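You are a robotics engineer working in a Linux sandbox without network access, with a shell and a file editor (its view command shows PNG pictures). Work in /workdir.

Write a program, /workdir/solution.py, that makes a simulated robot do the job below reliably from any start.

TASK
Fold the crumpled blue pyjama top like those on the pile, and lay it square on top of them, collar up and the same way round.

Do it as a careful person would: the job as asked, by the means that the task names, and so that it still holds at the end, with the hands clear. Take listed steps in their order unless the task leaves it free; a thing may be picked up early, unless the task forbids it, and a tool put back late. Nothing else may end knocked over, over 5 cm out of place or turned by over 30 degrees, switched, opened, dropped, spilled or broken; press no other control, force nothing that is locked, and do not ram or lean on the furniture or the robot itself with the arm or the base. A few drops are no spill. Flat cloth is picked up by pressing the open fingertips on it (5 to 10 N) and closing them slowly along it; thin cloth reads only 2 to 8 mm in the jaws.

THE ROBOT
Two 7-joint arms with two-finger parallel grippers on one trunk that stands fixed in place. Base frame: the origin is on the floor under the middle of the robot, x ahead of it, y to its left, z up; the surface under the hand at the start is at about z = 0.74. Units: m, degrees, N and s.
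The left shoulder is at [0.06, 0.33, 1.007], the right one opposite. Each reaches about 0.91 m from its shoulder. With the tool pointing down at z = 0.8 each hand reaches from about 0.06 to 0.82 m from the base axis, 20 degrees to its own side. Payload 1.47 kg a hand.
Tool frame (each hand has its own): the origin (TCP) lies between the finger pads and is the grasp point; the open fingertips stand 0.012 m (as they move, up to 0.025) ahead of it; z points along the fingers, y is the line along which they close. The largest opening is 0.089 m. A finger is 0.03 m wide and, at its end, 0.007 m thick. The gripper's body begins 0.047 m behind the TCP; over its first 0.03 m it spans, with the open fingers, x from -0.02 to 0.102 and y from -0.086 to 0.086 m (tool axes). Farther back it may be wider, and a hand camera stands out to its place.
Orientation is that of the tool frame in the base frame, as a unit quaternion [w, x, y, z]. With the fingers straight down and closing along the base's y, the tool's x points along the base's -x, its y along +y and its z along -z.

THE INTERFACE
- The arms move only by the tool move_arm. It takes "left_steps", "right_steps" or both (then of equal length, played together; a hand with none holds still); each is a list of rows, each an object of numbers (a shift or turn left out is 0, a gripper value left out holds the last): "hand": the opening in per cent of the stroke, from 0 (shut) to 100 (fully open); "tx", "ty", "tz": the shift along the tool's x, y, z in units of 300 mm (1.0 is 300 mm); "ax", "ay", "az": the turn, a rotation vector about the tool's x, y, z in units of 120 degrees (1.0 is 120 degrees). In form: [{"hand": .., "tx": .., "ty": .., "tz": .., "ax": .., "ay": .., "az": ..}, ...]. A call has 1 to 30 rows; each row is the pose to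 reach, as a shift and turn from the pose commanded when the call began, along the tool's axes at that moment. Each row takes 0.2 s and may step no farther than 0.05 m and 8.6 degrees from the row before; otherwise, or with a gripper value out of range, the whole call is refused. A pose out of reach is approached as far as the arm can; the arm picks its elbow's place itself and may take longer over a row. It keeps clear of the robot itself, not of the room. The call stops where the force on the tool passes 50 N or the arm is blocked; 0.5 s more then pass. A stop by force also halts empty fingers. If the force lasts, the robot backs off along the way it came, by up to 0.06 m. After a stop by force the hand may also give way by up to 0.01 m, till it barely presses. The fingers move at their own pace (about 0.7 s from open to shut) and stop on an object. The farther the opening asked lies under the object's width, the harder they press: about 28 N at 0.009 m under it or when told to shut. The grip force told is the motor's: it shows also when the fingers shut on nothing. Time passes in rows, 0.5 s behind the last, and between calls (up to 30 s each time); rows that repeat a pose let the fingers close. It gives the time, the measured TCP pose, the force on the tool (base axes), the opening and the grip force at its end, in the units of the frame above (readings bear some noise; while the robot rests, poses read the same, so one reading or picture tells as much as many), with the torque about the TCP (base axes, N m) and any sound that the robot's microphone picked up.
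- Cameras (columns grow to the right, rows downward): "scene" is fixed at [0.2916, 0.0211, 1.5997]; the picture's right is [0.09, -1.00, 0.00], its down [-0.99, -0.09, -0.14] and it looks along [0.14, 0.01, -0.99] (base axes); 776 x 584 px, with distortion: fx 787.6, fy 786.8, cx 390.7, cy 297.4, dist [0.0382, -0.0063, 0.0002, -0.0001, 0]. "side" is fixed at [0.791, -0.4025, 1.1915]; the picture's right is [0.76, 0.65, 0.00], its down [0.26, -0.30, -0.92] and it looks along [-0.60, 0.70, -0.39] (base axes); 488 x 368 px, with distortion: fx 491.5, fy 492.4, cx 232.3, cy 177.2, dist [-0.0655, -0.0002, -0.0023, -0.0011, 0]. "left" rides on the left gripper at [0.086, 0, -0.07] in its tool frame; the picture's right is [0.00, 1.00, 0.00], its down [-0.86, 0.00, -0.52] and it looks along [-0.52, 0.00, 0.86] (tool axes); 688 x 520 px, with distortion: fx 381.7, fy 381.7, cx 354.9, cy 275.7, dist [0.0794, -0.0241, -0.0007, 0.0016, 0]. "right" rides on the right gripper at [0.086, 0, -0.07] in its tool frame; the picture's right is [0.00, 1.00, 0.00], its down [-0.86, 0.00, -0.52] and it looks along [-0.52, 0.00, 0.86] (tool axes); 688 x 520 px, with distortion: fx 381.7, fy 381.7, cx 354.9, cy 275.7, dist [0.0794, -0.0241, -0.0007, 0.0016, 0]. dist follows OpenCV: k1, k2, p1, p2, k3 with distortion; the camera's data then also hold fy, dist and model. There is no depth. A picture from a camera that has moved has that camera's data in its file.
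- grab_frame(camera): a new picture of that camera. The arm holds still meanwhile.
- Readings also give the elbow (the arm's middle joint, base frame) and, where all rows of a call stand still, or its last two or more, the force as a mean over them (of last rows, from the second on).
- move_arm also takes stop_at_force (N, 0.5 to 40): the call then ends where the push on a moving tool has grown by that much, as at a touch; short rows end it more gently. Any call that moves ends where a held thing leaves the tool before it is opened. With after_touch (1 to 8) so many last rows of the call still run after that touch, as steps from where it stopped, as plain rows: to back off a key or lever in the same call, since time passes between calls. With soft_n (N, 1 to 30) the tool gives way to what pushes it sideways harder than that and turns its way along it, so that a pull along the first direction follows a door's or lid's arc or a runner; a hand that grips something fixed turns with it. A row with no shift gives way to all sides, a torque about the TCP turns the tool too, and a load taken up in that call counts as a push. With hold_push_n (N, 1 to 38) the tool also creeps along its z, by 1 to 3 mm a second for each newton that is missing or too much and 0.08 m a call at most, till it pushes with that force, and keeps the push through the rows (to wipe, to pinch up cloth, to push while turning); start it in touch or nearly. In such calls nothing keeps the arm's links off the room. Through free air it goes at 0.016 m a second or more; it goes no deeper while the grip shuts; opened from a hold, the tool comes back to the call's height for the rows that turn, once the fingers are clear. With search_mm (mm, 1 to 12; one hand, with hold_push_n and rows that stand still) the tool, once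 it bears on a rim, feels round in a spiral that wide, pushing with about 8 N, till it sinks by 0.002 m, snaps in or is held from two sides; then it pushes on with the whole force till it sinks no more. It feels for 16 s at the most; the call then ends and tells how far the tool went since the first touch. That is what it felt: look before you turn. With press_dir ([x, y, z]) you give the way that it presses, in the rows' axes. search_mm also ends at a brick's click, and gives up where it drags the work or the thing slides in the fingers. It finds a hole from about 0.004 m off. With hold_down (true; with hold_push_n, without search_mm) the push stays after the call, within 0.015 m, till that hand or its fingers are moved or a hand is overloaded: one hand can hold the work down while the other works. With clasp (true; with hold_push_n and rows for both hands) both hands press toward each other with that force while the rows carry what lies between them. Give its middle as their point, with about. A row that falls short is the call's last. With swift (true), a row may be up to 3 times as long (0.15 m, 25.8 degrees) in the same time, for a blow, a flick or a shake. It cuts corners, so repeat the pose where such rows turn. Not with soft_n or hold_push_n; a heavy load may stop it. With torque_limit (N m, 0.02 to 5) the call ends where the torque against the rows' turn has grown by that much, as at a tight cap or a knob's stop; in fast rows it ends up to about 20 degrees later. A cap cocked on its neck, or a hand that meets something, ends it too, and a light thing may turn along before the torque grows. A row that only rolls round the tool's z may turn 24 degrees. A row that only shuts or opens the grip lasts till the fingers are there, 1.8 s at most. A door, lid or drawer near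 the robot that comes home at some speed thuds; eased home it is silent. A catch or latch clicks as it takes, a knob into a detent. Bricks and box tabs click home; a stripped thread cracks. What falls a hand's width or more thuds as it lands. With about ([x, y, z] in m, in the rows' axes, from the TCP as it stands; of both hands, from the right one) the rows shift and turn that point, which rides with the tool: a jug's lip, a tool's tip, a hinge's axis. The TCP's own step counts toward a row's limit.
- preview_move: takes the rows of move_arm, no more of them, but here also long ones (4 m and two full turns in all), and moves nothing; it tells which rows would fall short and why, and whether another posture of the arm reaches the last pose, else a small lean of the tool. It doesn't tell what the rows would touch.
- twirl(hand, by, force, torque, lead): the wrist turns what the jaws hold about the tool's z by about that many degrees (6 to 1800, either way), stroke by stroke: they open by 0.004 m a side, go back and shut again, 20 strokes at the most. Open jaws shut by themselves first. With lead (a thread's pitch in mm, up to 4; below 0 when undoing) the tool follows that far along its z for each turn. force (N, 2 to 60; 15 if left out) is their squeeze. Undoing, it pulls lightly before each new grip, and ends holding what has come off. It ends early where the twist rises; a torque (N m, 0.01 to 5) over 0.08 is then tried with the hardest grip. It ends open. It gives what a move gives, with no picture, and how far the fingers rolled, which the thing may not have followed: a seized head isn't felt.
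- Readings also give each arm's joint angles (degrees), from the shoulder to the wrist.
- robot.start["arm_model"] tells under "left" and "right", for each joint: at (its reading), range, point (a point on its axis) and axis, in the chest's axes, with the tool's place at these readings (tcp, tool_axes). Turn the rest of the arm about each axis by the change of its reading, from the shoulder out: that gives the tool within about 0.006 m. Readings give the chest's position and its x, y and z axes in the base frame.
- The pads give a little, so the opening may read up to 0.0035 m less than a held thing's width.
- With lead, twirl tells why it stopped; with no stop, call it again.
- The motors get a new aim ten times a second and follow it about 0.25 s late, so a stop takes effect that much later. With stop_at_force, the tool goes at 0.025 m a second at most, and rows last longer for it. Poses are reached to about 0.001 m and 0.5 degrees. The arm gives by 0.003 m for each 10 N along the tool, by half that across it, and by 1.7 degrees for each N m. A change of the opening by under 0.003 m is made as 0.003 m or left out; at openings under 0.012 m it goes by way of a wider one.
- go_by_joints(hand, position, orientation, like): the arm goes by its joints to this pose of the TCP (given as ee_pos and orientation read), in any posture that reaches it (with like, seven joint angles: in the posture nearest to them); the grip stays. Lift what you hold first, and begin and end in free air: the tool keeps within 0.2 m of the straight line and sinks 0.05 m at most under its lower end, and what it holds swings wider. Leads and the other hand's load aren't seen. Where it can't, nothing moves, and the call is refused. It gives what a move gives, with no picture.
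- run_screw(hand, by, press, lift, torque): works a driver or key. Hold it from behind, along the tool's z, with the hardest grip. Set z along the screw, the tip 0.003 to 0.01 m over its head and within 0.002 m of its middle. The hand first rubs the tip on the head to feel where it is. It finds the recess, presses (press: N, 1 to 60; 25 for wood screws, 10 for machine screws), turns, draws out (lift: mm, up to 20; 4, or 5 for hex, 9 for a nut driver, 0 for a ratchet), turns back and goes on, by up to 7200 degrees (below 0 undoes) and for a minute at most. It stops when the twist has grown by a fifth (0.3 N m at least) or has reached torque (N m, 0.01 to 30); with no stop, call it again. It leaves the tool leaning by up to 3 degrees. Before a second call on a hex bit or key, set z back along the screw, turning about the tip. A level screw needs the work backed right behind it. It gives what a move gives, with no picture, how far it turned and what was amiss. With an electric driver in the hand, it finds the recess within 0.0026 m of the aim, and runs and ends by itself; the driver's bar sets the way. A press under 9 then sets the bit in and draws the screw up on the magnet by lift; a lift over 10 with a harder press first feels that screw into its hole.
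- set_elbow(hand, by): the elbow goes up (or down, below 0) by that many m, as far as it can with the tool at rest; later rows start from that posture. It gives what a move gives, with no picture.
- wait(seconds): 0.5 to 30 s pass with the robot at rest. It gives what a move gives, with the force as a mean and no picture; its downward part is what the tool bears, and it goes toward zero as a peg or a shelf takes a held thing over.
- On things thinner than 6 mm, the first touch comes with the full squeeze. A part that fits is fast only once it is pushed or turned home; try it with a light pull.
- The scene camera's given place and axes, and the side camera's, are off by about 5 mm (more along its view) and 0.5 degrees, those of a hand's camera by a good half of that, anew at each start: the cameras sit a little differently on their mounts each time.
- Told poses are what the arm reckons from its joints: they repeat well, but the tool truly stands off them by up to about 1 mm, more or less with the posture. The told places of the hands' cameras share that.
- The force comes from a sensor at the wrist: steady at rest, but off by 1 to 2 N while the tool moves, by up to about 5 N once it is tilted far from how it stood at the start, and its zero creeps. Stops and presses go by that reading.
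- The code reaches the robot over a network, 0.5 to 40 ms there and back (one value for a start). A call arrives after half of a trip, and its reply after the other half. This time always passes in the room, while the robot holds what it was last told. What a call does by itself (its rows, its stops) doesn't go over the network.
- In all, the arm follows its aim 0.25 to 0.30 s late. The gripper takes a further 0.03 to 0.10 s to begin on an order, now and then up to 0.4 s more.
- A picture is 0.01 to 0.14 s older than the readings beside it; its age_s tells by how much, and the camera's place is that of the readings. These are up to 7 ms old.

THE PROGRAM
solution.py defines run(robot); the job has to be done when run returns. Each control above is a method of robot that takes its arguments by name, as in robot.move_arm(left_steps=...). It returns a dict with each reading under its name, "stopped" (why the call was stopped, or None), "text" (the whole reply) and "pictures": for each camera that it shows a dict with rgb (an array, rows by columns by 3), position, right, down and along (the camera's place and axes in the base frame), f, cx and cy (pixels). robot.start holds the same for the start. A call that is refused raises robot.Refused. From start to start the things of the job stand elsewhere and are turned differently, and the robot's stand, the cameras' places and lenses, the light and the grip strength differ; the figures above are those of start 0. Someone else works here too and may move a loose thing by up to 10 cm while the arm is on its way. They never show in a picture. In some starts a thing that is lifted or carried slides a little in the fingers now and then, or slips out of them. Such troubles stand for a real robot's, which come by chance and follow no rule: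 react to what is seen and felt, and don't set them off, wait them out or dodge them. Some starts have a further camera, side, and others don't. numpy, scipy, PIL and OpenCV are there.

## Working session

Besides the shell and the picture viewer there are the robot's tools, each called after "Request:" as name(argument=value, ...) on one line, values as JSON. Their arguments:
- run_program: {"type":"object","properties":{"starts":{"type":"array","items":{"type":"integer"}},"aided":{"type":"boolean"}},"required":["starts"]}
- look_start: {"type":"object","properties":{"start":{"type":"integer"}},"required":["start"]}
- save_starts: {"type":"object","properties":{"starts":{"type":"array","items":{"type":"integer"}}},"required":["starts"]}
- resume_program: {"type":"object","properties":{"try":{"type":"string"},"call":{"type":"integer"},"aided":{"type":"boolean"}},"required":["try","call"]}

Start 0 reads:
time_s: 0.0
left_ee_pos: [0.4225, 0.1883, 1.0206]
left_orientation: [0.0, -0.001, 1.0, -0.001]
left_ft_force: [0.0, 0.0, 0.0]
left_wrist_torque: [0.0, 0.0, 0.0]
left_finger_gap: 0.0888
left_finger_force: 0.0
left_joint angles: [83.0, -30.0, -50.7, 124.7, -23.4, 76.5, -137.8]
left_elbow: [0.0861, 0.4519, 1.2771]
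right_ee_pos: [0.4502, -0.109, 1.0499]
right_orientation: [0.0, 0.001, 1.0, 0.0]
right_ft_force: [0.0, 0.0, 0.0]
right_wrist_torque: [0.0, 0.0, 0.0]
right_finger_gap: 0.0888
right_finger_force: 0.0
right_joint angles: [29.8, -6.0, -0.2, 109.9, 0.0, 76.2, -150.4]
right_elbow: [0.0788, -0.32, 1.3039]
chest position: [0.0, -0.0, 1.0072]
chest axes: [[1.0, -0.0002, 0.0], [0.0002, 1.0, 0.0], [0.0, 0.0, 1.0]]
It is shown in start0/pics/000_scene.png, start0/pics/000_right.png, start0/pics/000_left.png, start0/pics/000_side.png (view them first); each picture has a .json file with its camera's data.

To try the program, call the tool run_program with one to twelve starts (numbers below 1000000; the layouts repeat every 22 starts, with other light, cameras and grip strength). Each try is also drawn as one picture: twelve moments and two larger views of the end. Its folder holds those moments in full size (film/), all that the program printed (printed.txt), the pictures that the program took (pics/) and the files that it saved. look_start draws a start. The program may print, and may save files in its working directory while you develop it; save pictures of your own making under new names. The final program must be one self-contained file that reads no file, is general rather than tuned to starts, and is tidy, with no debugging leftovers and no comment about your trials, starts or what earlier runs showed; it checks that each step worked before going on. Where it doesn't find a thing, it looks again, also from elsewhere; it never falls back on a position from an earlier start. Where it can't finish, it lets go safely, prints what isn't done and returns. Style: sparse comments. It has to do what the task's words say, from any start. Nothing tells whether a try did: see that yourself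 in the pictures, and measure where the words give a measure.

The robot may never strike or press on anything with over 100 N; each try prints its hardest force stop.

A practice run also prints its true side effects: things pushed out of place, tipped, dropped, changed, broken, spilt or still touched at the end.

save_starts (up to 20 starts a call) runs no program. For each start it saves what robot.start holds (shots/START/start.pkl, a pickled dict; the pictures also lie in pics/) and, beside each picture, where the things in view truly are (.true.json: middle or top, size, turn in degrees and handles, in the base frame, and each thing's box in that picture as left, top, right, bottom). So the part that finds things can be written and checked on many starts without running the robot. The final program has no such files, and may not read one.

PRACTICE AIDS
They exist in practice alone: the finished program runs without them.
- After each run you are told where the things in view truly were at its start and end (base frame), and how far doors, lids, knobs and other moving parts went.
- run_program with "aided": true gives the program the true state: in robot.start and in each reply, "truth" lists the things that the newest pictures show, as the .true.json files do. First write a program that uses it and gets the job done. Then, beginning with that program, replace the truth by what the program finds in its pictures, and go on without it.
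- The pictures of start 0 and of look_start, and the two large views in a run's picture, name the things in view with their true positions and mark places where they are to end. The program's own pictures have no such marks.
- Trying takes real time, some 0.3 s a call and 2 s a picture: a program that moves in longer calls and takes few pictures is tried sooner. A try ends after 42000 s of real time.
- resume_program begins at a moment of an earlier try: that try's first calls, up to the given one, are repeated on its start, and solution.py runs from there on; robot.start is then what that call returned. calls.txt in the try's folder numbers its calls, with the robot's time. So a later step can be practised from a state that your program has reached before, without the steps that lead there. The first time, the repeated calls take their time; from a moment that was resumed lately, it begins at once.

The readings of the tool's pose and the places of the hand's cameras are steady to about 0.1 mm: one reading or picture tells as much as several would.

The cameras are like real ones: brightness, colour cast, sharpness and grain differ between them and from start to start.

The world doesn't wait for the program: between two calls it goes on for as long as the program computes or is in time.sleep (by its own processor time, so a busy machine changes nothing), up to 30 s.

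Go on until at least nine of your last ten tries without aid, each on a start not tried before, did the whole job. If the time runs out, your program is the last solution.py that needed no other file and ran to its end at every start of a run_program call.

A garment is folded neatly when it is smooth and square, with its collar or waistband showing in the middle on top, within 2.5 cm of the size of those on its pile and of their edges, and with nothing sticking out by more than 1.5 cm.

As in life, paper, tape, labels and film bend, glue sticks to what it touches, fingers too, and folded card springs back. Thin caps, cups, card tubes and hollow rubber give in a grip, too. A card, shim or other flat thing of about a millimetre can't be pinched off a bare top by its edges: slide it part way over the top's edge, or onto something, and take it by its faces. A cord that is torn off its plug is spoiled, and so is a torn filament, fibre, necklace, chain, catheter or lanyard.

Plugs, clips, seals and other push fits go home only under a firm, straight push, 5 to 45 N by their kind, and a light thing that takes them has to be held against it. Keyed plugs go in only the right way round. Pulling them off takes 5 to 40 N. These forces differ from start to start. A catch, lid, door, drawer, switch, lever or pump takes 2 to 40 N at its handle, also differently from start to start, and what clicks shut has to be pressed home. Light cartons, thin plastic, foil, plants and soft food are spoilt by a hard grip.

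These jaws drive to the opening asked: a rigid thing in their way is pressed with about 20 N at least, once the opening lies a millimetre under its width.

```bash
cd /workdir; ls -laR . | head -50; nproc; free -g; python3 -c "import sys,numpy,scipy,cv2,PIL;print(sys.version,numpy.__version__,scipy.__version__,cv2.__version__,PIL.__version__)"; cat start0/pics/*.json
```

```text
.:
total 16
drwxr-xr-x  4 agent agent 4096 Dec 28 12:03 .
drwxr-xr-x 22 root  root  4096 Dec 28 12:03 ..
drwxr-xr-x  2 agent agent 4096 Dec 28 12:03 pics
drwxr-xr-x  3 agent agent 4096 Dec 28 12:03 start0

./pics:
total 8
drwxr-xr-x 2 agent agent 4096 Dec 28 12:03 .
drwxr-xr-x 4 agent agent 4096 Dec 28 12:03 ..

./start0:
total 12
drwxr-xr-x 3 agent agent 4096 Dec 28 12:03 .
drwxr-xr-x 4 agent agent 4096 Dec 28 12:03 ..
drwxr-xr-x 2 agent agent 4096 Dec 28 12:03 pics

./start0/pics:
total 1544
drwxr-xr-x 2 agent agent   4096 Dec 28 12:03 .
drwxr-xr-x 3 agent agent   4096 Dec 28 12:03 ..
-rw-r--r-- 1 agent agent    276 Jan  1  1970 000_left.json
-rw-r--r-- 1 agent agent 345119 Jan  1  1970 000_left.png
-rw-r--r-- 1 agent agent    277 Jan  1  1970 000_right.json
-rw-r--r-- 1 agent agent 431500 Jan  1  1970 000_right.png
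-rw-r--r-- 1 agent agent    275 Jan  1  1970 000_scene.json
-rw-r--r-- 1 agent agent 568232 Jan  1  1970 000_scene.png
-rw-r--r-- 1 agent agent    278 Jan  1  1970 000_side.json
-rw-r--r-- 1 agent agent 204406 Jan  1  1970 000_side.png
2
               total        used        free      shared  buff/cache   available
Mem:               3           0           3           0           0           3
Swap:              0           0           0
3.13.15 (main, Aug  5 2026, 12:25:43) [GCC 15.3.0] 2.3.5 1.16.1 4.12.0 12.3.0
{"position": [0.3365, 0.1883, 1.0909], "right": [-0.0008, 1.0, -0.0025], "down": [0.8561, 0.0019, 0.5168], "along": [0.5168, -0.0017, -0.8561], "f": 381.7, "cx": 354.9, "cy": 275.7, "fy": 381.7, "dist": [0.0794, -0.0241, -0.0007, 0.0016, 0], "model": "radial", "age_s": 0.085}{"position": [0.3642, -0.1084, 1.1204], "right": [0.0018, 1.0, -0.0016], "down": [0.8569, -0.0008, 0.5156], "along": [0.5156, -0.0023, -0.8569], "f": 381.7, "cx": 354.9, "cy": 275.7, "fy": 381.7, "dist": [0.0794, -0.0241, -0.0007, 0.0016, 0], "model": "radial", "age_s": 0.116}{"position": [0.2916, 0.0211, 1.5997], "right": [0.0948, -0.9955, 0.0], "down": [-0.986, -0.0939, -0.1375], "along": [0.1369, 0.013, -0.9905], "f": 787.6, "cx": 390.7, "cy": 297.4, "fy": 786.8, "dist": [0.0382, -0.0063, 0.0002, -0.0001, 0], "model": "radial", "age_s": 0.117}{"position": [0.791, -0.4025, 1.1915], "right": [0.7607, 0.6491, 0.0], "down": [0.2557, -0.2996, -0.9192], "along": [-0.5967, 0.6992, -0.3939], "f": 491.5, "cx": 232.3, "cy": 177.2, "fy": 492.4, "dist": [-0.0655, -0.0002, -0.0023, -0.0011, 0], "model": "radial", "age_s": 0.097}
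```

View /workdir/start0/pics/000_scene.png

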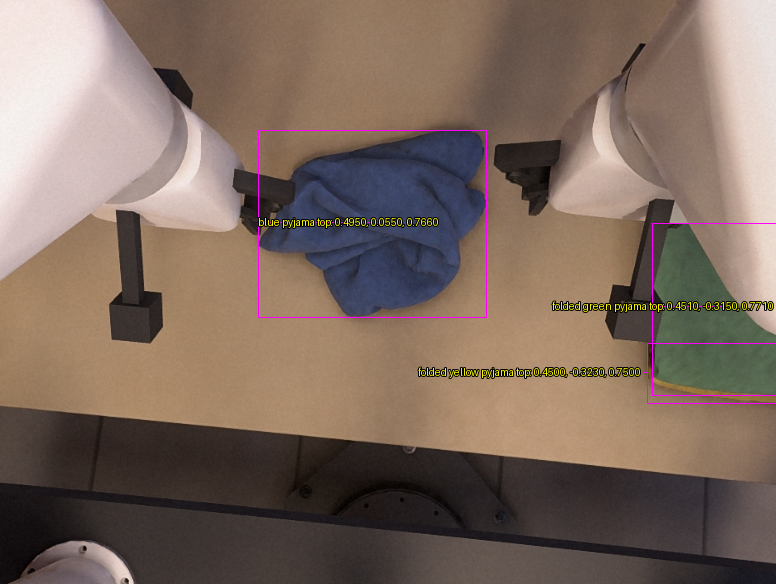

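View /workdir/start0/pics/000_right.png

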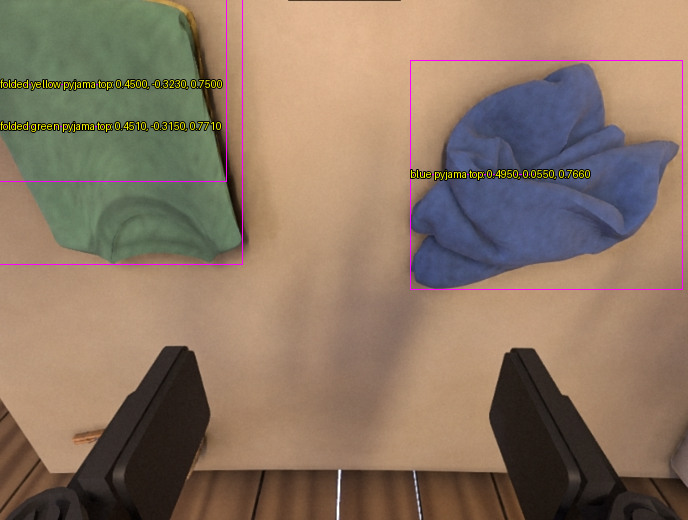

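View /workdir/start0/pics/000_left.png

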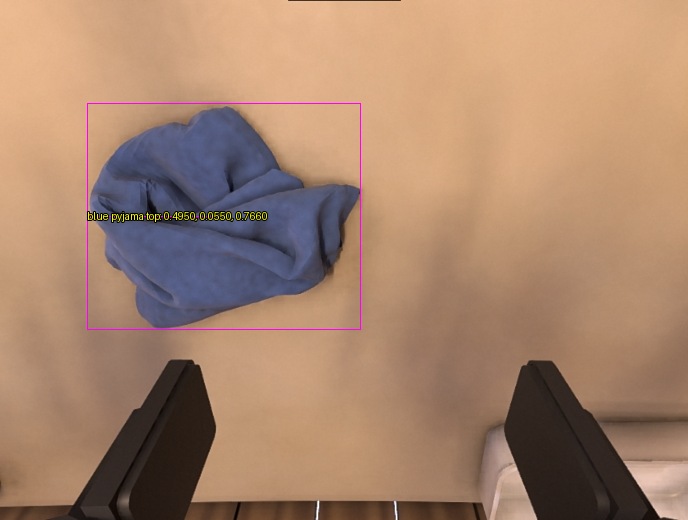

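View /workdir/start0/pics/000_side.png

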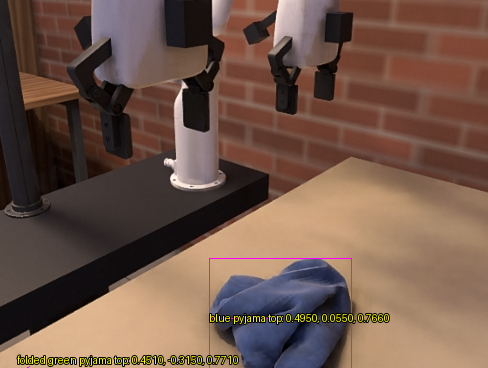

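Request:
save_starts(starts=[0,1,2,3,4,5,6,7,8,9,10,11])

```text
shots/0: start.pkl, pics/000_scene.true.json, pics/000_right.true.json, pics/000_left.true.json, pics/000_side.true.json
shots/1: start.pkl, pics/000_scene.true.json, pics/000_right.true.json, pics/000_left.true.json, pics/000_side.true.json
shots/2: start.pkl, pics/000_scene.true.json, pics/000_right.true.json, pics/000_left.true.json, pics/000_side.true.json
shots/3: start.pkl, pics/000_scene.true.json, pics/000_right.true.json, pics/000_left.true.json, pics/000_side.true.json
shots/4: start.pkl, pics/000_scene.true.json, pics/000_right.true.json, pics/000_left.true.json, pics/000_side.true.json
shots/5: start.pkl, pics/000_scene.true.json, pics/000_right.true.json, pics/000_left.true.json, pics/000_side.true.json
shots/6: start.pkl, pics/000_scene.true.json, pics/000_right.true.json, pics/000_left.true.json, pics/000_side.true.json
shots/7: start.pkl, pics/000_scene.true.json, pics/000_right.true.json, pics/000_left.true.json, pics/000_side.true.json
shots/8: start.pkl, pics/000_scene.true.json, pics/000_right.true.json, pics/000_left.true.json, pics/000_side.true.json
shots/9: start.pkl, pics/000_scene.true.json, pics/000_right.true.json, pics/000_left.true.json, pics/000_side.true.json
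shots/10: start.pkl, pics/000_scene.true.json, pics/000_right.true.json, pics/000_left.true.json, pics/000_side.true.json
shots/11: start.pkl, pics/000_scene.true.json, pics/000_right.true.json, pics/000_left.true.json, pics/000_side.true.json
```

```bash
cd /workdir; ls -R shots/0; cat shots/0/pics/000_scene.true.json; echo; cat shots/0/pics/000_right.true.json; echo; python3 -c "
import pickle
s=pickle.load(open('shots/0/start.pkl','rb'))
for k,v in s.items():
    if k=='pictures':
        for c,p in v.items(): print(c,{a:(b if a!='rgb' else b.shape) for a,b in p.items()})
    else: print(k,':',v)
"
```

```text
shots/0:
pics
start.pkl

shots/0/pics:
000_left.json
000_left.png
000_left.true.json
000_right.json
000_right.png
000_right.true.json
000_scene.json
000_scene.png
000_scene.true.json
000_side.json
000_side.png
000_side.true.json
{"time_s": 0.0, "things": [{"name": "blue pyjama top", "centre": [0.495, 0.055, 0.766], "corners": [[0.597, -0.032, 0.747], [0.525, 0.166, 0.748], [0.382, 0.087, 0.745], [0.435, -0.026, 0.771]], "top_z": 0.813, "own_corners": [[0.513, 0.049, 0.741], [0.477, 0.105, 0.741], [0.453, 0.141, 0.745], [0.564, -0.016, 0.741]], "lies_open": 0.24, "neck": [0.49, 0.17, 0.741], "box": [258, 130, 486, 317]}, {"name": "folded green pyjama top", "centre": [0.451, -0.315, 0.771], "size": [0.189, 0.229, 0.021], "yaw": -89.0, "tilt": 0, "foot_top_z": [0.761, 0.782], "box": [652, 223, 791, 395]}, {"name": "folded yellow pyjama top", "centre": [0.45, -0.323, 0.75], "size": [0.189, 0.229, 0.021], "yaw": -91.0, "tilt": 0, "foot_top_z": [0.738, 0.762], "box": [647, 343, 791, 403]}]}
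{"time_s": 0.0, "things": [{"name": "blue pyjama top", "centre": [0.495, 0.055, 0.766], "corners": [[0.597, -0.032, 0.747], [0.525, 0.166, 0.748], [0.382, 0.087, 0.745], [0.435, -0.026, 0.771]], "top_z": 0.813, "own_corners": [[0.513, 0.049, 0.741], [0.477, 0.105, 0.741], [0.453, 0.141, 0.745], [0.564, -0.016, 0.741]], "lies_open": 0.24, "neck": [0.49, 0.17, 0.741], "box": [410, 60, 682, 289]}, {"name": "folded green pyjama top", "centre": [0.451, -0.315, 0.771], "size": [0.189, 0.229, 0.021], "yaw": -89.0, "tilt": 0, "foot_top_z": [0.761, 0.782], "box": [-21, -6, 242, 264]}, {"name": "folded yellow pyjama top", "centre": [0.45, -0.323, 0.75], "size": [0.189, 0.229, 0.021], "yaw": -91.0, "tilt": 0, "foot_top_z": [0.738, 0.762], "box": [-21, -7, 226, 181]}]}
stopped : None
text : time_s: 0.0
left_ee_pos: [0.4225, 0.1883, 1.0206]
left_orientation: [0.0, -0.001, 1.0, -0.001]
left_ft_force: [0.0, 0.0, 0.0]
left_wrist_torque: [0.0, 0.0, 0.0]
left_finger_gap: 0.0888
left_finger_force: 0.0
left_joint angles: [83.0, -30.0, -50.7, 124.7, -23.4, 76.5, -137.8]
left_elbow: [0.0861, 0.4519, 1.2771]
right_ee_pos: [0.4502, -0.109, 1.0499]
right_orientation: [0.0, 0.001, 1.0, 0.0]
right_ft_force: [0.0, 0.0, 0.0]
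right_wrist_torque: [0.0, 0.0, 0.0]
right_finger_gap: 0.0888
right_finger_force: 0.0
right_joint angles: [29.8, -6.0, -0.2, 109.9, 0.0, 76.2, -150.4]
right_elbow: [0.0788, -0.32, 1.3039]
chest position: [0.0, -0.0, 1.0072]
chest axes: [[1.0, -0.0002, 0.0], [0.0002, 1.0, 0.0], [0.0, 0.0, 1.0]]
time_s : 0.0
left_ee_pos : [0.4225, 0.1883, 1.0206]
left_orientation : [0.0, -0.001, 1.0, -0.001]
left_ft_force : [0.0, 0.0, 0.0]
left_wrist_torque : [0.0, 0.0, 0.0]
left_finger_gap : 0.0888
left_finger_force : 0.0
left_joint angles : [83.0, -30.0, -50.7, 124.7, -23.4, 76.5, -137.8]
left_elbow : [0.0861, 0.4519, 1.2771]
right_ee_pos : [0.4502, -0.109, 1.0499]
right_orientation : [0.0, 0.001, 1.0, 0.0]
right_ft_force : [0.0, 0.0, 0.0]
right_wrist_torque : [0.0, 0.0, 0.0]
right_finger_gap : 0.0888
right_finger_force : 0.0
right_joint angles : [29.8, -6.0, -0.2, 109.9, 0.0, 76.2, -150.4]
right_elbow : [0.0788, -0.32, 1.3039]
chest position : [0.0, -0.0, 1.0072]
chest axes : [[1.0, -0.0002, 0.0], [0.0002, 1.0, 0.0], [0.0, 0.0, 1.0]]
scene {'position': array([0.2916, 0.0211, 1.5997]), 'right': array([ 0.0948, -0.9955,  0.    ]), 'down': array([-0.986 , -0.0939, -0.1375]), 'along': array([ 0.1369,  0.013 , -0.9905]), 'f': 787.6, 'cx': 390.7, 'cy': 297.4, 'fy': 786.8, 'dist': array([ 0.0382, -0.0063,  0.0002, -0.0001,  0.    ]), 'model': 'radial', 'age_s': 0.117, 'rgb': (584, 776, 3)}
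right {'position': array([ 0.3642, -0.1084,  1.1204]), 'right': array([ 0.0018,  1.    , -0.0016]), 'down': array([ 8.569e-01, -8.000e-04,  5.156e-01]), 'along': array([ 0.5156, -0.0023, -0.8569]), 'f': 381.7, 'cx': 354.9, 'cy': 275.7, 'fy': 381.7, 'dist': array([ 0.0794, -0.0241, -0.0007,  0.0016,  0.    ]), 'model': 'radial', 'age_s': 0.116, 'rgb': (520, 688, 3)}
left {'position': array([0.3365, 0.1883, 1.0909]), 'right': array([-8.0e-04,  1.0e+00, -2.5e-03]), 'down': array([0.8561, 0.0019, 0.5168]), 'along': array([ 0.5168, -0.0017, -0.8561]), 'f': 381.7, 'cx': 354.9, 'cy': 275.7, 'fy': 381.7, 'dist': array([ 0.0794, -0.0241, -0.0007,  0.0016,  0.    ]), 'model': 'radial', 'age_s': 0.085, 'rgb': (520, 688, 3)}
side {'position': array([ 0.791 , -0.4025,  1.1915]), 'right': array([0.7607, 0.6491, 0.    ]), 'down': array([ 0.2557, -0.2996, -0.9192]), 'along': array([-0.5967,  0.6992, -0.3939]), 'f': 491.5, 'cx': 232.3, 'cy': 177.2, 'fy': 492.4, 'dist': array([-0.0655, -0.0002, -0.0023, -0.0011,  0.    ]), 'model': 'radial', 'age_s': 0.097, 'rgb': (368, 488, 3)}
arm_model : {'left': {'at': [83.0, -30.0, -50.67, 124.66, -23.37, 76.5, -137.76], 'range': [[-175.0, 175.0], [-116.0, 118.0], [-175.0, 175.0], [-3.0, 181.0], [-175.0, 175.0], [-95.0, 178.0], [-175.0, 175.0]], 'point': [[0.06, 0.33, 0.0], [0.06, 0.33, 0.0], [0.0421, 0.4754, 0.2537], [0.086, 0.4518, 0.2704], [0.3659, 0.24, 0.2601], [0.3659, 0.24, 0.2601], [0.4223, 0.1888, 0.1633]], 'axis': [[0.0, 0.0, -1.0], [0.9925, 0.1219, 0.0], [0.061, -0.4963, -0.866], [0.5474, 0.7421, -0.3868], [-0.7212, 0.6528, 0.2319], [0.6709, 0.7415, -0.0009], [-0.0005, 0.0017, 1.0]], 'slides': [False, False, False, False, False, False, False], 'tcp': [0.4223, 0.1885, 0.0135], 'tool_axes': [[-1.0, -0.0017, -0.0005], [-0.0017, 1.0, -0.0017],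 [0.0005, -0.0017, -1.0]]}, 'right': {'at': [29.77, -6.02, -0.22, 109.91, -0.04, 76.16, -150.36], 'range': [[-175.0, 175.0], [-116.0, 118.0], [-175.0, 175.0], [-3.0, 181.0], [-175.0, 175.0], [-95.0, 178.0], [-175.0, 175.0]], 'point': [[0.06, -0.33, 0.0], [0.06, -0.33, 0.0], [0.0333, -0.3453, 0.2914], [0.0787, -0.3195, 0.2969], [0.3842, -0.1463, 0.2899], [0.3842, -0.1463, 0.2899], [0.4502, -0.1089, 0.1928]], 'axis': [[0.0, 0.0, 1.0], [-0.4966, 0.868, 0.0], [-0.091, -0.0521, 0.9945], [-0.4932, 0.8699, 0.0004], [0.8444, 0.4789, -0.2401], [-0.4934, 0.8698, -0.0002], [-0.0007, -0.0007, -1.0]], 'slides': [False, False, False, False, False, False, False], 'tcp': [0.4501, -0.109, 0.043], 'tool_axes': [[-1.0, 0.0014, 0.0007], [0.0014, 1.0, -0.0007], [-0.0007, -0.0007, -1.0]]}}
```

Request:
save_starts(starts=[12,13,14,15,16,17,18,19,20,21])

```text
shots/12: start.pkl, pics/000_scene.true.json, pics/000_right.true.json, pics/000_left.true.json, pics/000_side.true.json
shots/13: start.pkl, pics/000_scene.true.json, pics/000_right.true.json, pics/000_left.true.json, pics/000_side.true.json
shots/14: start.pkl, pics/000_scene.true.json, pics/000_right.true.json, pics/000_left.true.json, pics/000_side.true.json
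shots/15: start.pkl, pics/000_scene.true.json, pics/000_right.true.json, pics/000_left.true.json, pics/000_side.true.json
shots/16: start.pkl, pics/000_scene.true.json, pics/000_right.true.json, pics/000_left.true.json, pics/000_side.true.json
shots/17: start.pkl, pics/000_scene.true.json, pics/000_right.true.json, pics/000_left.true.json, pics/000_side.true.json
shots/18: start.pkl, pics/000_scene.true.json, pics/000_right.true.json, pics/000_left.true.json, pics/000_side.true.json
shots/19: start.pkl, pics/000_scene.true.json, pics/000_right.true.json, pics/000_left.true.json, pics/000_side.true.json
shots/20: start.pkl, pics/000_scene.true.json, pics/000_right.true.json, pics/000_left.true.json, pics/000_side.true.json
shots/21: start.pkl, pics/000_scene.true.json, pics/000_right.true.json, pics/000_left.true.json, pics/000_side.true.json
```

```bash
cd /workdir; mkdir -p dev view; cat > dev/sheet.py <<'E'
import cv2,numpy as np
def sheet(ims,cols,w,path,labels=None):
    out=[]
    h=max(int(im.shape[0]*w/im.shape[1]) for im in ims)
    for i,im in enumerate(ims):
        r=cv2.resize(im,(w,int(im.shape[0]*w/im.shape[1])),interpolation=cv2.INTER_AREA)
        if r.ndim==2: r=cv2.cvtColor(r,cv2.COLOR_GRAY2BGR)
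        t=np.zeros((h,w,3),np.uint8);t[:r.shape[0]]=r
        if labels: cv2.putText(t,str(labels[i]),(4,16),0,0.55,(0,255,255),2)
        out.append(t)
    while len(out)%cols: out.append(np.zeros_like(out[0]))
    cv2.imwrite(path,np.vstack([np.hstack(out[i:i+cols]) for i in range(0,len(out),cols)]))
E
python3 -c "
import pickle,json,sys,glob
sys.path.insert(0,'dev')
from sheet import *
for cam in ['scene','right','left']:
    ims=[cv2.imread(f'shots/{i}/pics/000_{cam}.png') for i in range(22)]
    sheet(ims,5,380,f'view/all_{cam}.png',list(range(22)))
for i in range(22):
    s=pickle.load(open(f'shots/{i}/start.pkl','rb'))
    T={}
    for f in glob.glob(f'shots/{i}/pics/*.true.json'):
        for t in json.load(open(f))['things']: T[t['name']]=t
    p=s['pictures']['scene']
    print(i,p['position'],p['along'],p['f'],p['rgb'].shape,s['chest position'],s['pictures']['right']['f'],s['pictures']['right']['rgb'].shape, list(s['pictures']))
    for n,t in T.items(): print('    ',n,t['centre'],t.get('size'),t.get('yaw'),t.get('foot_top_z'),t.get('lies_open'))
"
```

```text
0 [0.2916 0.0211 1.5997] [ 0.1369  0.013  -0.9905] 787.6 (584, 776, 3) [0.0, -0.0, 1.0072] 381.7 (520, 688, 3) ['scene', 'right', 'left', 'side']
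     blue pyjama top [0.495, 0.055, 0.766] None None None 0.24
     folded green pyjama top [0.451, -0.315, 0.771] [0.189, 0.229, 0.021] -89.0 [0.761, 0.782] None
     folded yellow pyjama top [0.45, -0.323, 0.75] [0.189, 0.229, 0.021] -91.0 [0.738, 0.762] None
1 [0.6387 0.3425 1.6415] [-0.258   0.024  -0.9659] 787.6 (584, 776, 3) [-0.0001, 0.0001, 1.007] 381.7 (520, 688, 3) ['scene', 'right', 'left', 'side']
     blue pyjama top [0.627, 0.295, 0.766] None None None 0.24
     folded green pyjama top [0.551, -0.065, 0.771] [0.189, 0.229, 0.021] -89.0 [0.761, 0.782] None
     folded yellow pyjama top [0.55, -0.073, 0.75] [0.189, 0.229, 0.021] -91.0 [0.738, 0.762] None
2 [2.7300e-01 1.4000e-03 1.5973e+00] [ 0.2522 -0.041  -0.9668] 787.6 (584, 776, 3) [0.0001, -0.0, 1.0069] 381.7 (520, 688, 3) ['scene', 'right', 'left', 'side']
     blue pyjama top [0.524, -0.083, 0.766] None None None 0.24
     folded green pyjama top [0.501, -0.365, 0.771] [0.189, 0.229, 0.021] -89.0 [0.761, 0.782] None
     folded yellow pyjama top [0.5, -0.373, 0.75] [0.189, 0.229, 0.021] -91.0 [0.738, 0.762] None
3 [ 0.4184 -0.0408  1.6222] [-0.1777  0.0581 -0.9824] 787.6 (584, 776, 3) [0.0, 0.0002, 1.007] 381.7 (520, 688, 3) ['scene', 'right', 'left', 'side']
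     blue pyjama top [0.409, 0.034, 0.766] None None None 0.24
     folded green pyjama top [0.401, -0.365, 0.771] [0.189, 0.229, 0.021] -89.0 [0.761, 0.782] None
     folded yellow pyjama top [0.4, -0.373, 0.75] [0.189, 0.229, 0.021] -91.0 [0.738, 0.762] None
4 [ 0.3445 -0.0122  1.6163] [ 0.2136  0.0677 -0.9746] 787.6 (584, 776, 3) [0.0002, -0.0, 1.0068] 381.7 (520, 688, 3) ['scene', 'right', 'left', 'side']
     blue pyjama top [0.522, 0.078, 0.766] None None None 0.24
     folded green pyjama top [0.551, -0.315, 0.771] [0.189, 0.229, 0.021] -89.0 [0.761, 0.782] None
     folded yellow pyjama top [0.55, -0.323, 0.75] [0.189, 0.229, 0.021] -91.0 [0.738, 0.762] None
5 [0.7296 0.2708 1.5783] [-0.3391 -0.3242 -0.8831] 787.6 (584, 776, 3) [-0.0001, 0.0, 1.0071] 381.7 (520, 688, 3) ['scene', 'right', 'left', 'side']
     blue pyjama top [0.629, 0.045, 0.766] None None None 0.24
     folded green pyjama top [0.551, -0.265, 0.771] [0.189, 0.229, 0.021] -89.0 [0.761, 0.782] None
     folded yellow pyjama top [0.55, -0.273, 0.75] [0.189, 0.229, 0.021] -91.0 [0.738, 0.762] None
6 [0.4423 0.0495 1.6054] [-0.0448 -0.1055 -0.9934] 787.6 (584, 776, 3) [0.0001, -0.0, 1.007] 381.7 (520, 688, 3) ['scene', 'right', 'left', 'side']
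     blue pyjama top [0.539, -0.041, 0.766] None None None 0.24
     folded green pyjama top [0.501, -0.365, 0.771] [0.189, 0.229, 0.021] -89.0 [0.761, 0.782] None
     folded yellow pyjama top [0.5, -0.373, 0.75] [0.189, 0.229, 0.021] -91.0 [0.738, 0.762] None
7 [0.6674 0.1481 1.6538] [-0.2508 -0.1541 -0.9557] 787.6 (584, 776, 3) [-0.0001, -0.0, 1.007] 381.7 (520, 688, 3) ['scene', 'right', 'left', 'side']
     blue pyjama top [0.622, 0.176, 0.766] None None None 0.24
     folded green pyjama top [0.601, -0.215, 0.771] [0.189, 0.229, 0.021] -89.0 [0.761, 0.782] None
     folded yellow pyjama top [0.6, -0.224, 0.75] [0.189, 0.229, 0.021] -91.0 [0.738, 0.762] None
8 [0.5809 0.0019 1.6105] [-0.2357  0.0122 -0.9717] 787.6 (584, 776, 3) [0.0001, 0.0001, 1.0069] 381.7 (520, 688, 3) ['scene', 'right', 'left', 'side']
     blue pyjama top [0.595, -0.043, 0.766] None None None 0.24
     folded green pyjama top [0.501, -0.365, 0.771] [0.189, 0.229, 0.021] -89.0 [0.761, 0.782] None
     folded yellow pyjama top [0.5, -0.373, 0.75] [0.189, 0.229, 0.021] -91.0 [0.738, 0.762] None
9 [ 0.7561 -0.3605  1.6143] [-0.3536  0.1313 -0.9262] 787.6 (584, 776, 3) [0.0001, 0.0001, 1.007] 381.7 (520, 688, 3) ['scene', 'right', 'left', 'side']
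     blue pyjama top [0.636, -0.296, 0.766] None None None 0.24
     folded green pyjama top [0.601, -0.665, 0.771] [0.189, 0.229, 0.021] -89.0 [0.761, 0.782] None
     folded yellow pyjama top [0.6, -0.674, 0.75] [0.189, 0.229, 0.021] -91.0 [0.738, 0.762] None
10 [ 0.5727 -0.0369  1.5477] [-0.408  -0.0473 -0.9117] 787.6 (584, 776, 3) [0.0001, 0.0001, 1.0068] 381.7 (520, 688, 3) ['scene', 'right', 'left', 'side']
     blue pyjama top [0.413, -0.068, 0.766] None None None 0.24
     folded green pyjama top [0.401, -0.365, 0.771] [0.189, 0.229, 0.021] -89.0 [0.761, 0.782] None
     folded yellow pyjama top [0.4, -0.373, 0.75] [0.189, 0.229, 0.021] -91.0 [0.738, 0.762] None
11 [0.7748 0.2337 1.6018] [-0.3775 -0.0073 -0.926 ] 787.6 (584, 776, 3) [-0.0001, 0.0, 1.007] 381.7 (520, 688, 3) ['scene', 'right', 'left', 'side']
     blue pyjama top [0.616, 0.262, 0.766] None None None 0.24
     folded green pyjama top [0.601, -0.065, 0.771] [0.189, 0.229, 0.021] -89.0 [0.761, 0.782] None
     folded yellow pyjama top [0.6, -0.074, 0.75] [0.189, 0.229, 0.021] -91.0 [0.738, 0.762] None
12 [0.7705 0.1701 1.6074] [-0.2731 -0.0052 -0.962 ] 787.6 (584, 776, 3) [0.0001, -0.0, 1.0069] 381.7 (520, 688, 3) ['scene', 'right', 'left', 'side']
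     blue pyjama top [0.685, 0.281, 0.766] None None None 0.24
     folded green pyjama top [0.701, -0.115, 0.771] [0.189, 0.229, 0.021] -89.0 [0.761, 0.782] None
     folded yellow pyjama top [0.7, -0.124, 0.75] [0.189, 0.229, 0.021] -91.0 [0.738, 0.762] None
13 [0.1211 0.0663 1.5855] [ 0.3366 -0.1349 -0.9319] 787.6 (584, 776, 3) [0.0, -0.0, 1.007] 381.7 (520, 688, 3) ['scene', 'right', 'left', 'side']
     blue pyjama top [0.397, -0.038, 0.766] None None None 0.24
     folded green pyjama top [0.401, -0.365, 0.771] [0.189, 0.229, 0.021] -89.0 [0.761, 0.782] None
     folded yellow pyjama top [0.4, -0.373, 0.75] [0.189, 0.229, 0.021] -91.0 [0.738, 0.762] None
14 [0.7376 0.0612 2.0242] [-0.249   0.1638 -0.9545] 787.6 (584, 776, 3) [-0.0, 0.0, 1.007] 381.7 (520, 688, 3) ['scene', 'right', 'left', 'side']
     blue pyjama top [0.683, 0.263, 0.766] None None None 0.24
     folded green pyjama top [0.601, -0.115, 0.771] [0.189, 0.229, 0.021] -89.0 [0.761, 0.782] None
     folded yellow pyjama top [0.6, -0.124, 0.75] [0.189, 0.229, 0.021] -91.0 [0.738, 0.762] None
15 [0.6573 0.0431 1.5652] [-0.2908 -0.177  -0.9403] 787.6 (584, 776, 3) [0.0001, -0.0002, 1.007] 381.7 (520, 688, 3) ['scene', 'right', 'left', 'side']
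     blue pyjama top [0.585, -0.021, 0.766] None None None 0.24
     folded green pyjama top [0.551, -0.415, 0.771] [0.189, 0.229, 0.021] -89.0 [0.761, 0.782] None
     folded yellow pyjama top [0.55, -0.423, 0.75] [0.189, 0.229, 0.021] -91.0 [0.738, 0.762] None
16 [ 0.7692 -0.0965  1.5517] [-0.417   0.0704 -0.9062] 787.6 (584, 776, 3) [0.0002, -0.0, 1.0071] 381.7 (520, 688, 3) ['scene', 'right', 'left', 'side']
     blue pyjama top [0.576, 0.02, 0.766] None None None 0.24
     folded green pyjama top [0.601, -0.365, 0.771] [0.189, 0.229, 0.021] -89.0 [0.761, 0.782] None
     folded yellow pyjama top [0.6, -0.374, 0.75] [0.189, 0.229, 0.021] -91.0 [0.738, 0.762] None
17 [0.6971 0.046  1.5631] [-0.377  -0.0325 -0.9256] 787.6 (584, 776, 3) [0.0003, -0.0001, 1.0069] 381.7 (520, 688, 3) ['scene', 'right', 'left', 'side']
     blue pyjama top [0.553, 0.079, 0.766] None None None 0.24
     folded green pyjama top [0.551, -0.315, 0.771] [0.189, 0.229, 0.021] -89.0 [0.761, 0.782] None
     folded yellow pyjama top [0.55, -0.323, 0.75] [0.189, 0.229, 0.021] -91.0 [0.738, 0.762] None
18 [ 0.5171 -0.008   1.6366] [-0.0887  0.0591 -0.9943] 787.6 (584, 776, 3) [-0.0, 0.0, 1.0071] 381.7 (520, 688, 3) ['scene', 'right', 'left', 'side']
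     blue pyjama top [0.564, 0.093, 0.766] None None None 0.24
     folded green pyjama top [0.551, -0.315, 0.771] [0.189, 0.229, 0.021] -89.0 [0.761, 0.782] None
     folded yellow pyjama top [0.55, -0.323, 0.75] [0.189, 0.229, 0.021] -91.0 [0.738, 0.762] None
19 [0.3823 0.0502 1.6166] [ 0.0636  0.0265 -0.9976] 787.6 (584, 776, 3) [-0.0001, 0.0, 1.0072] 381.7 (520, 688, 3) ['scene', 'right', 'left', 'side']
     blue pyjama top [0.501, 0.11, 0.766] None None None 0.24
     folded green pyjama top [0.501, -0.265, 0.771] [0.189, 0.229, 0.021] -89.0 [0.761, 0.782] None
     folded yellow pyjama top [0.5, -0.273, 0.75] [0.189, 0.229, 0.021] -91.0 [0.738, 0.762] None
20 [ 0.2365 -0.1383  1.648 ] [ 0.2235  0.019  -0.9745] 787.6 (584, 776, 3) [-0.0001, 0.0002, 1.007] 381.7 (520, 688, 3) ['scene', 'right', 'left', 'side']
     blue pyjama top [0.449, -0.112, 0.766] None None None 0.24
     folded green pyjama top [0.451, -0.515, 0.771] [0.189, 0.229, 0.021] -89.0 [0.761, 0.782] None
     folded yellow pyjama top [0.45, -0.523, 0.75] [0.189, 0.229, 0.021] -91.0 [0.738, 0.762] None
21 [ 0.7522 -0.217   1.5977] [-0.4209 -0.0064 -0.9071] 787.6 (584, 776, 3) [-0.0001, 0.0, 1.0072] 381.7 (520, 688, 3) ['scene', 'right', 'left', 'side']
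     blue pyjama top [0.579, -0.225, 0.766] None None None 0.24
     folded green pyjama top [0.551, -0.615, 0.771] [0.189, 0.229, 0.021] -89.0 [0.761, 0.782] None
     folded yellow pyjama top [0.55, -0.623, 0.75] [0.189, 0.229, 0.021] -91.0 [0.738, 0.762] None
```

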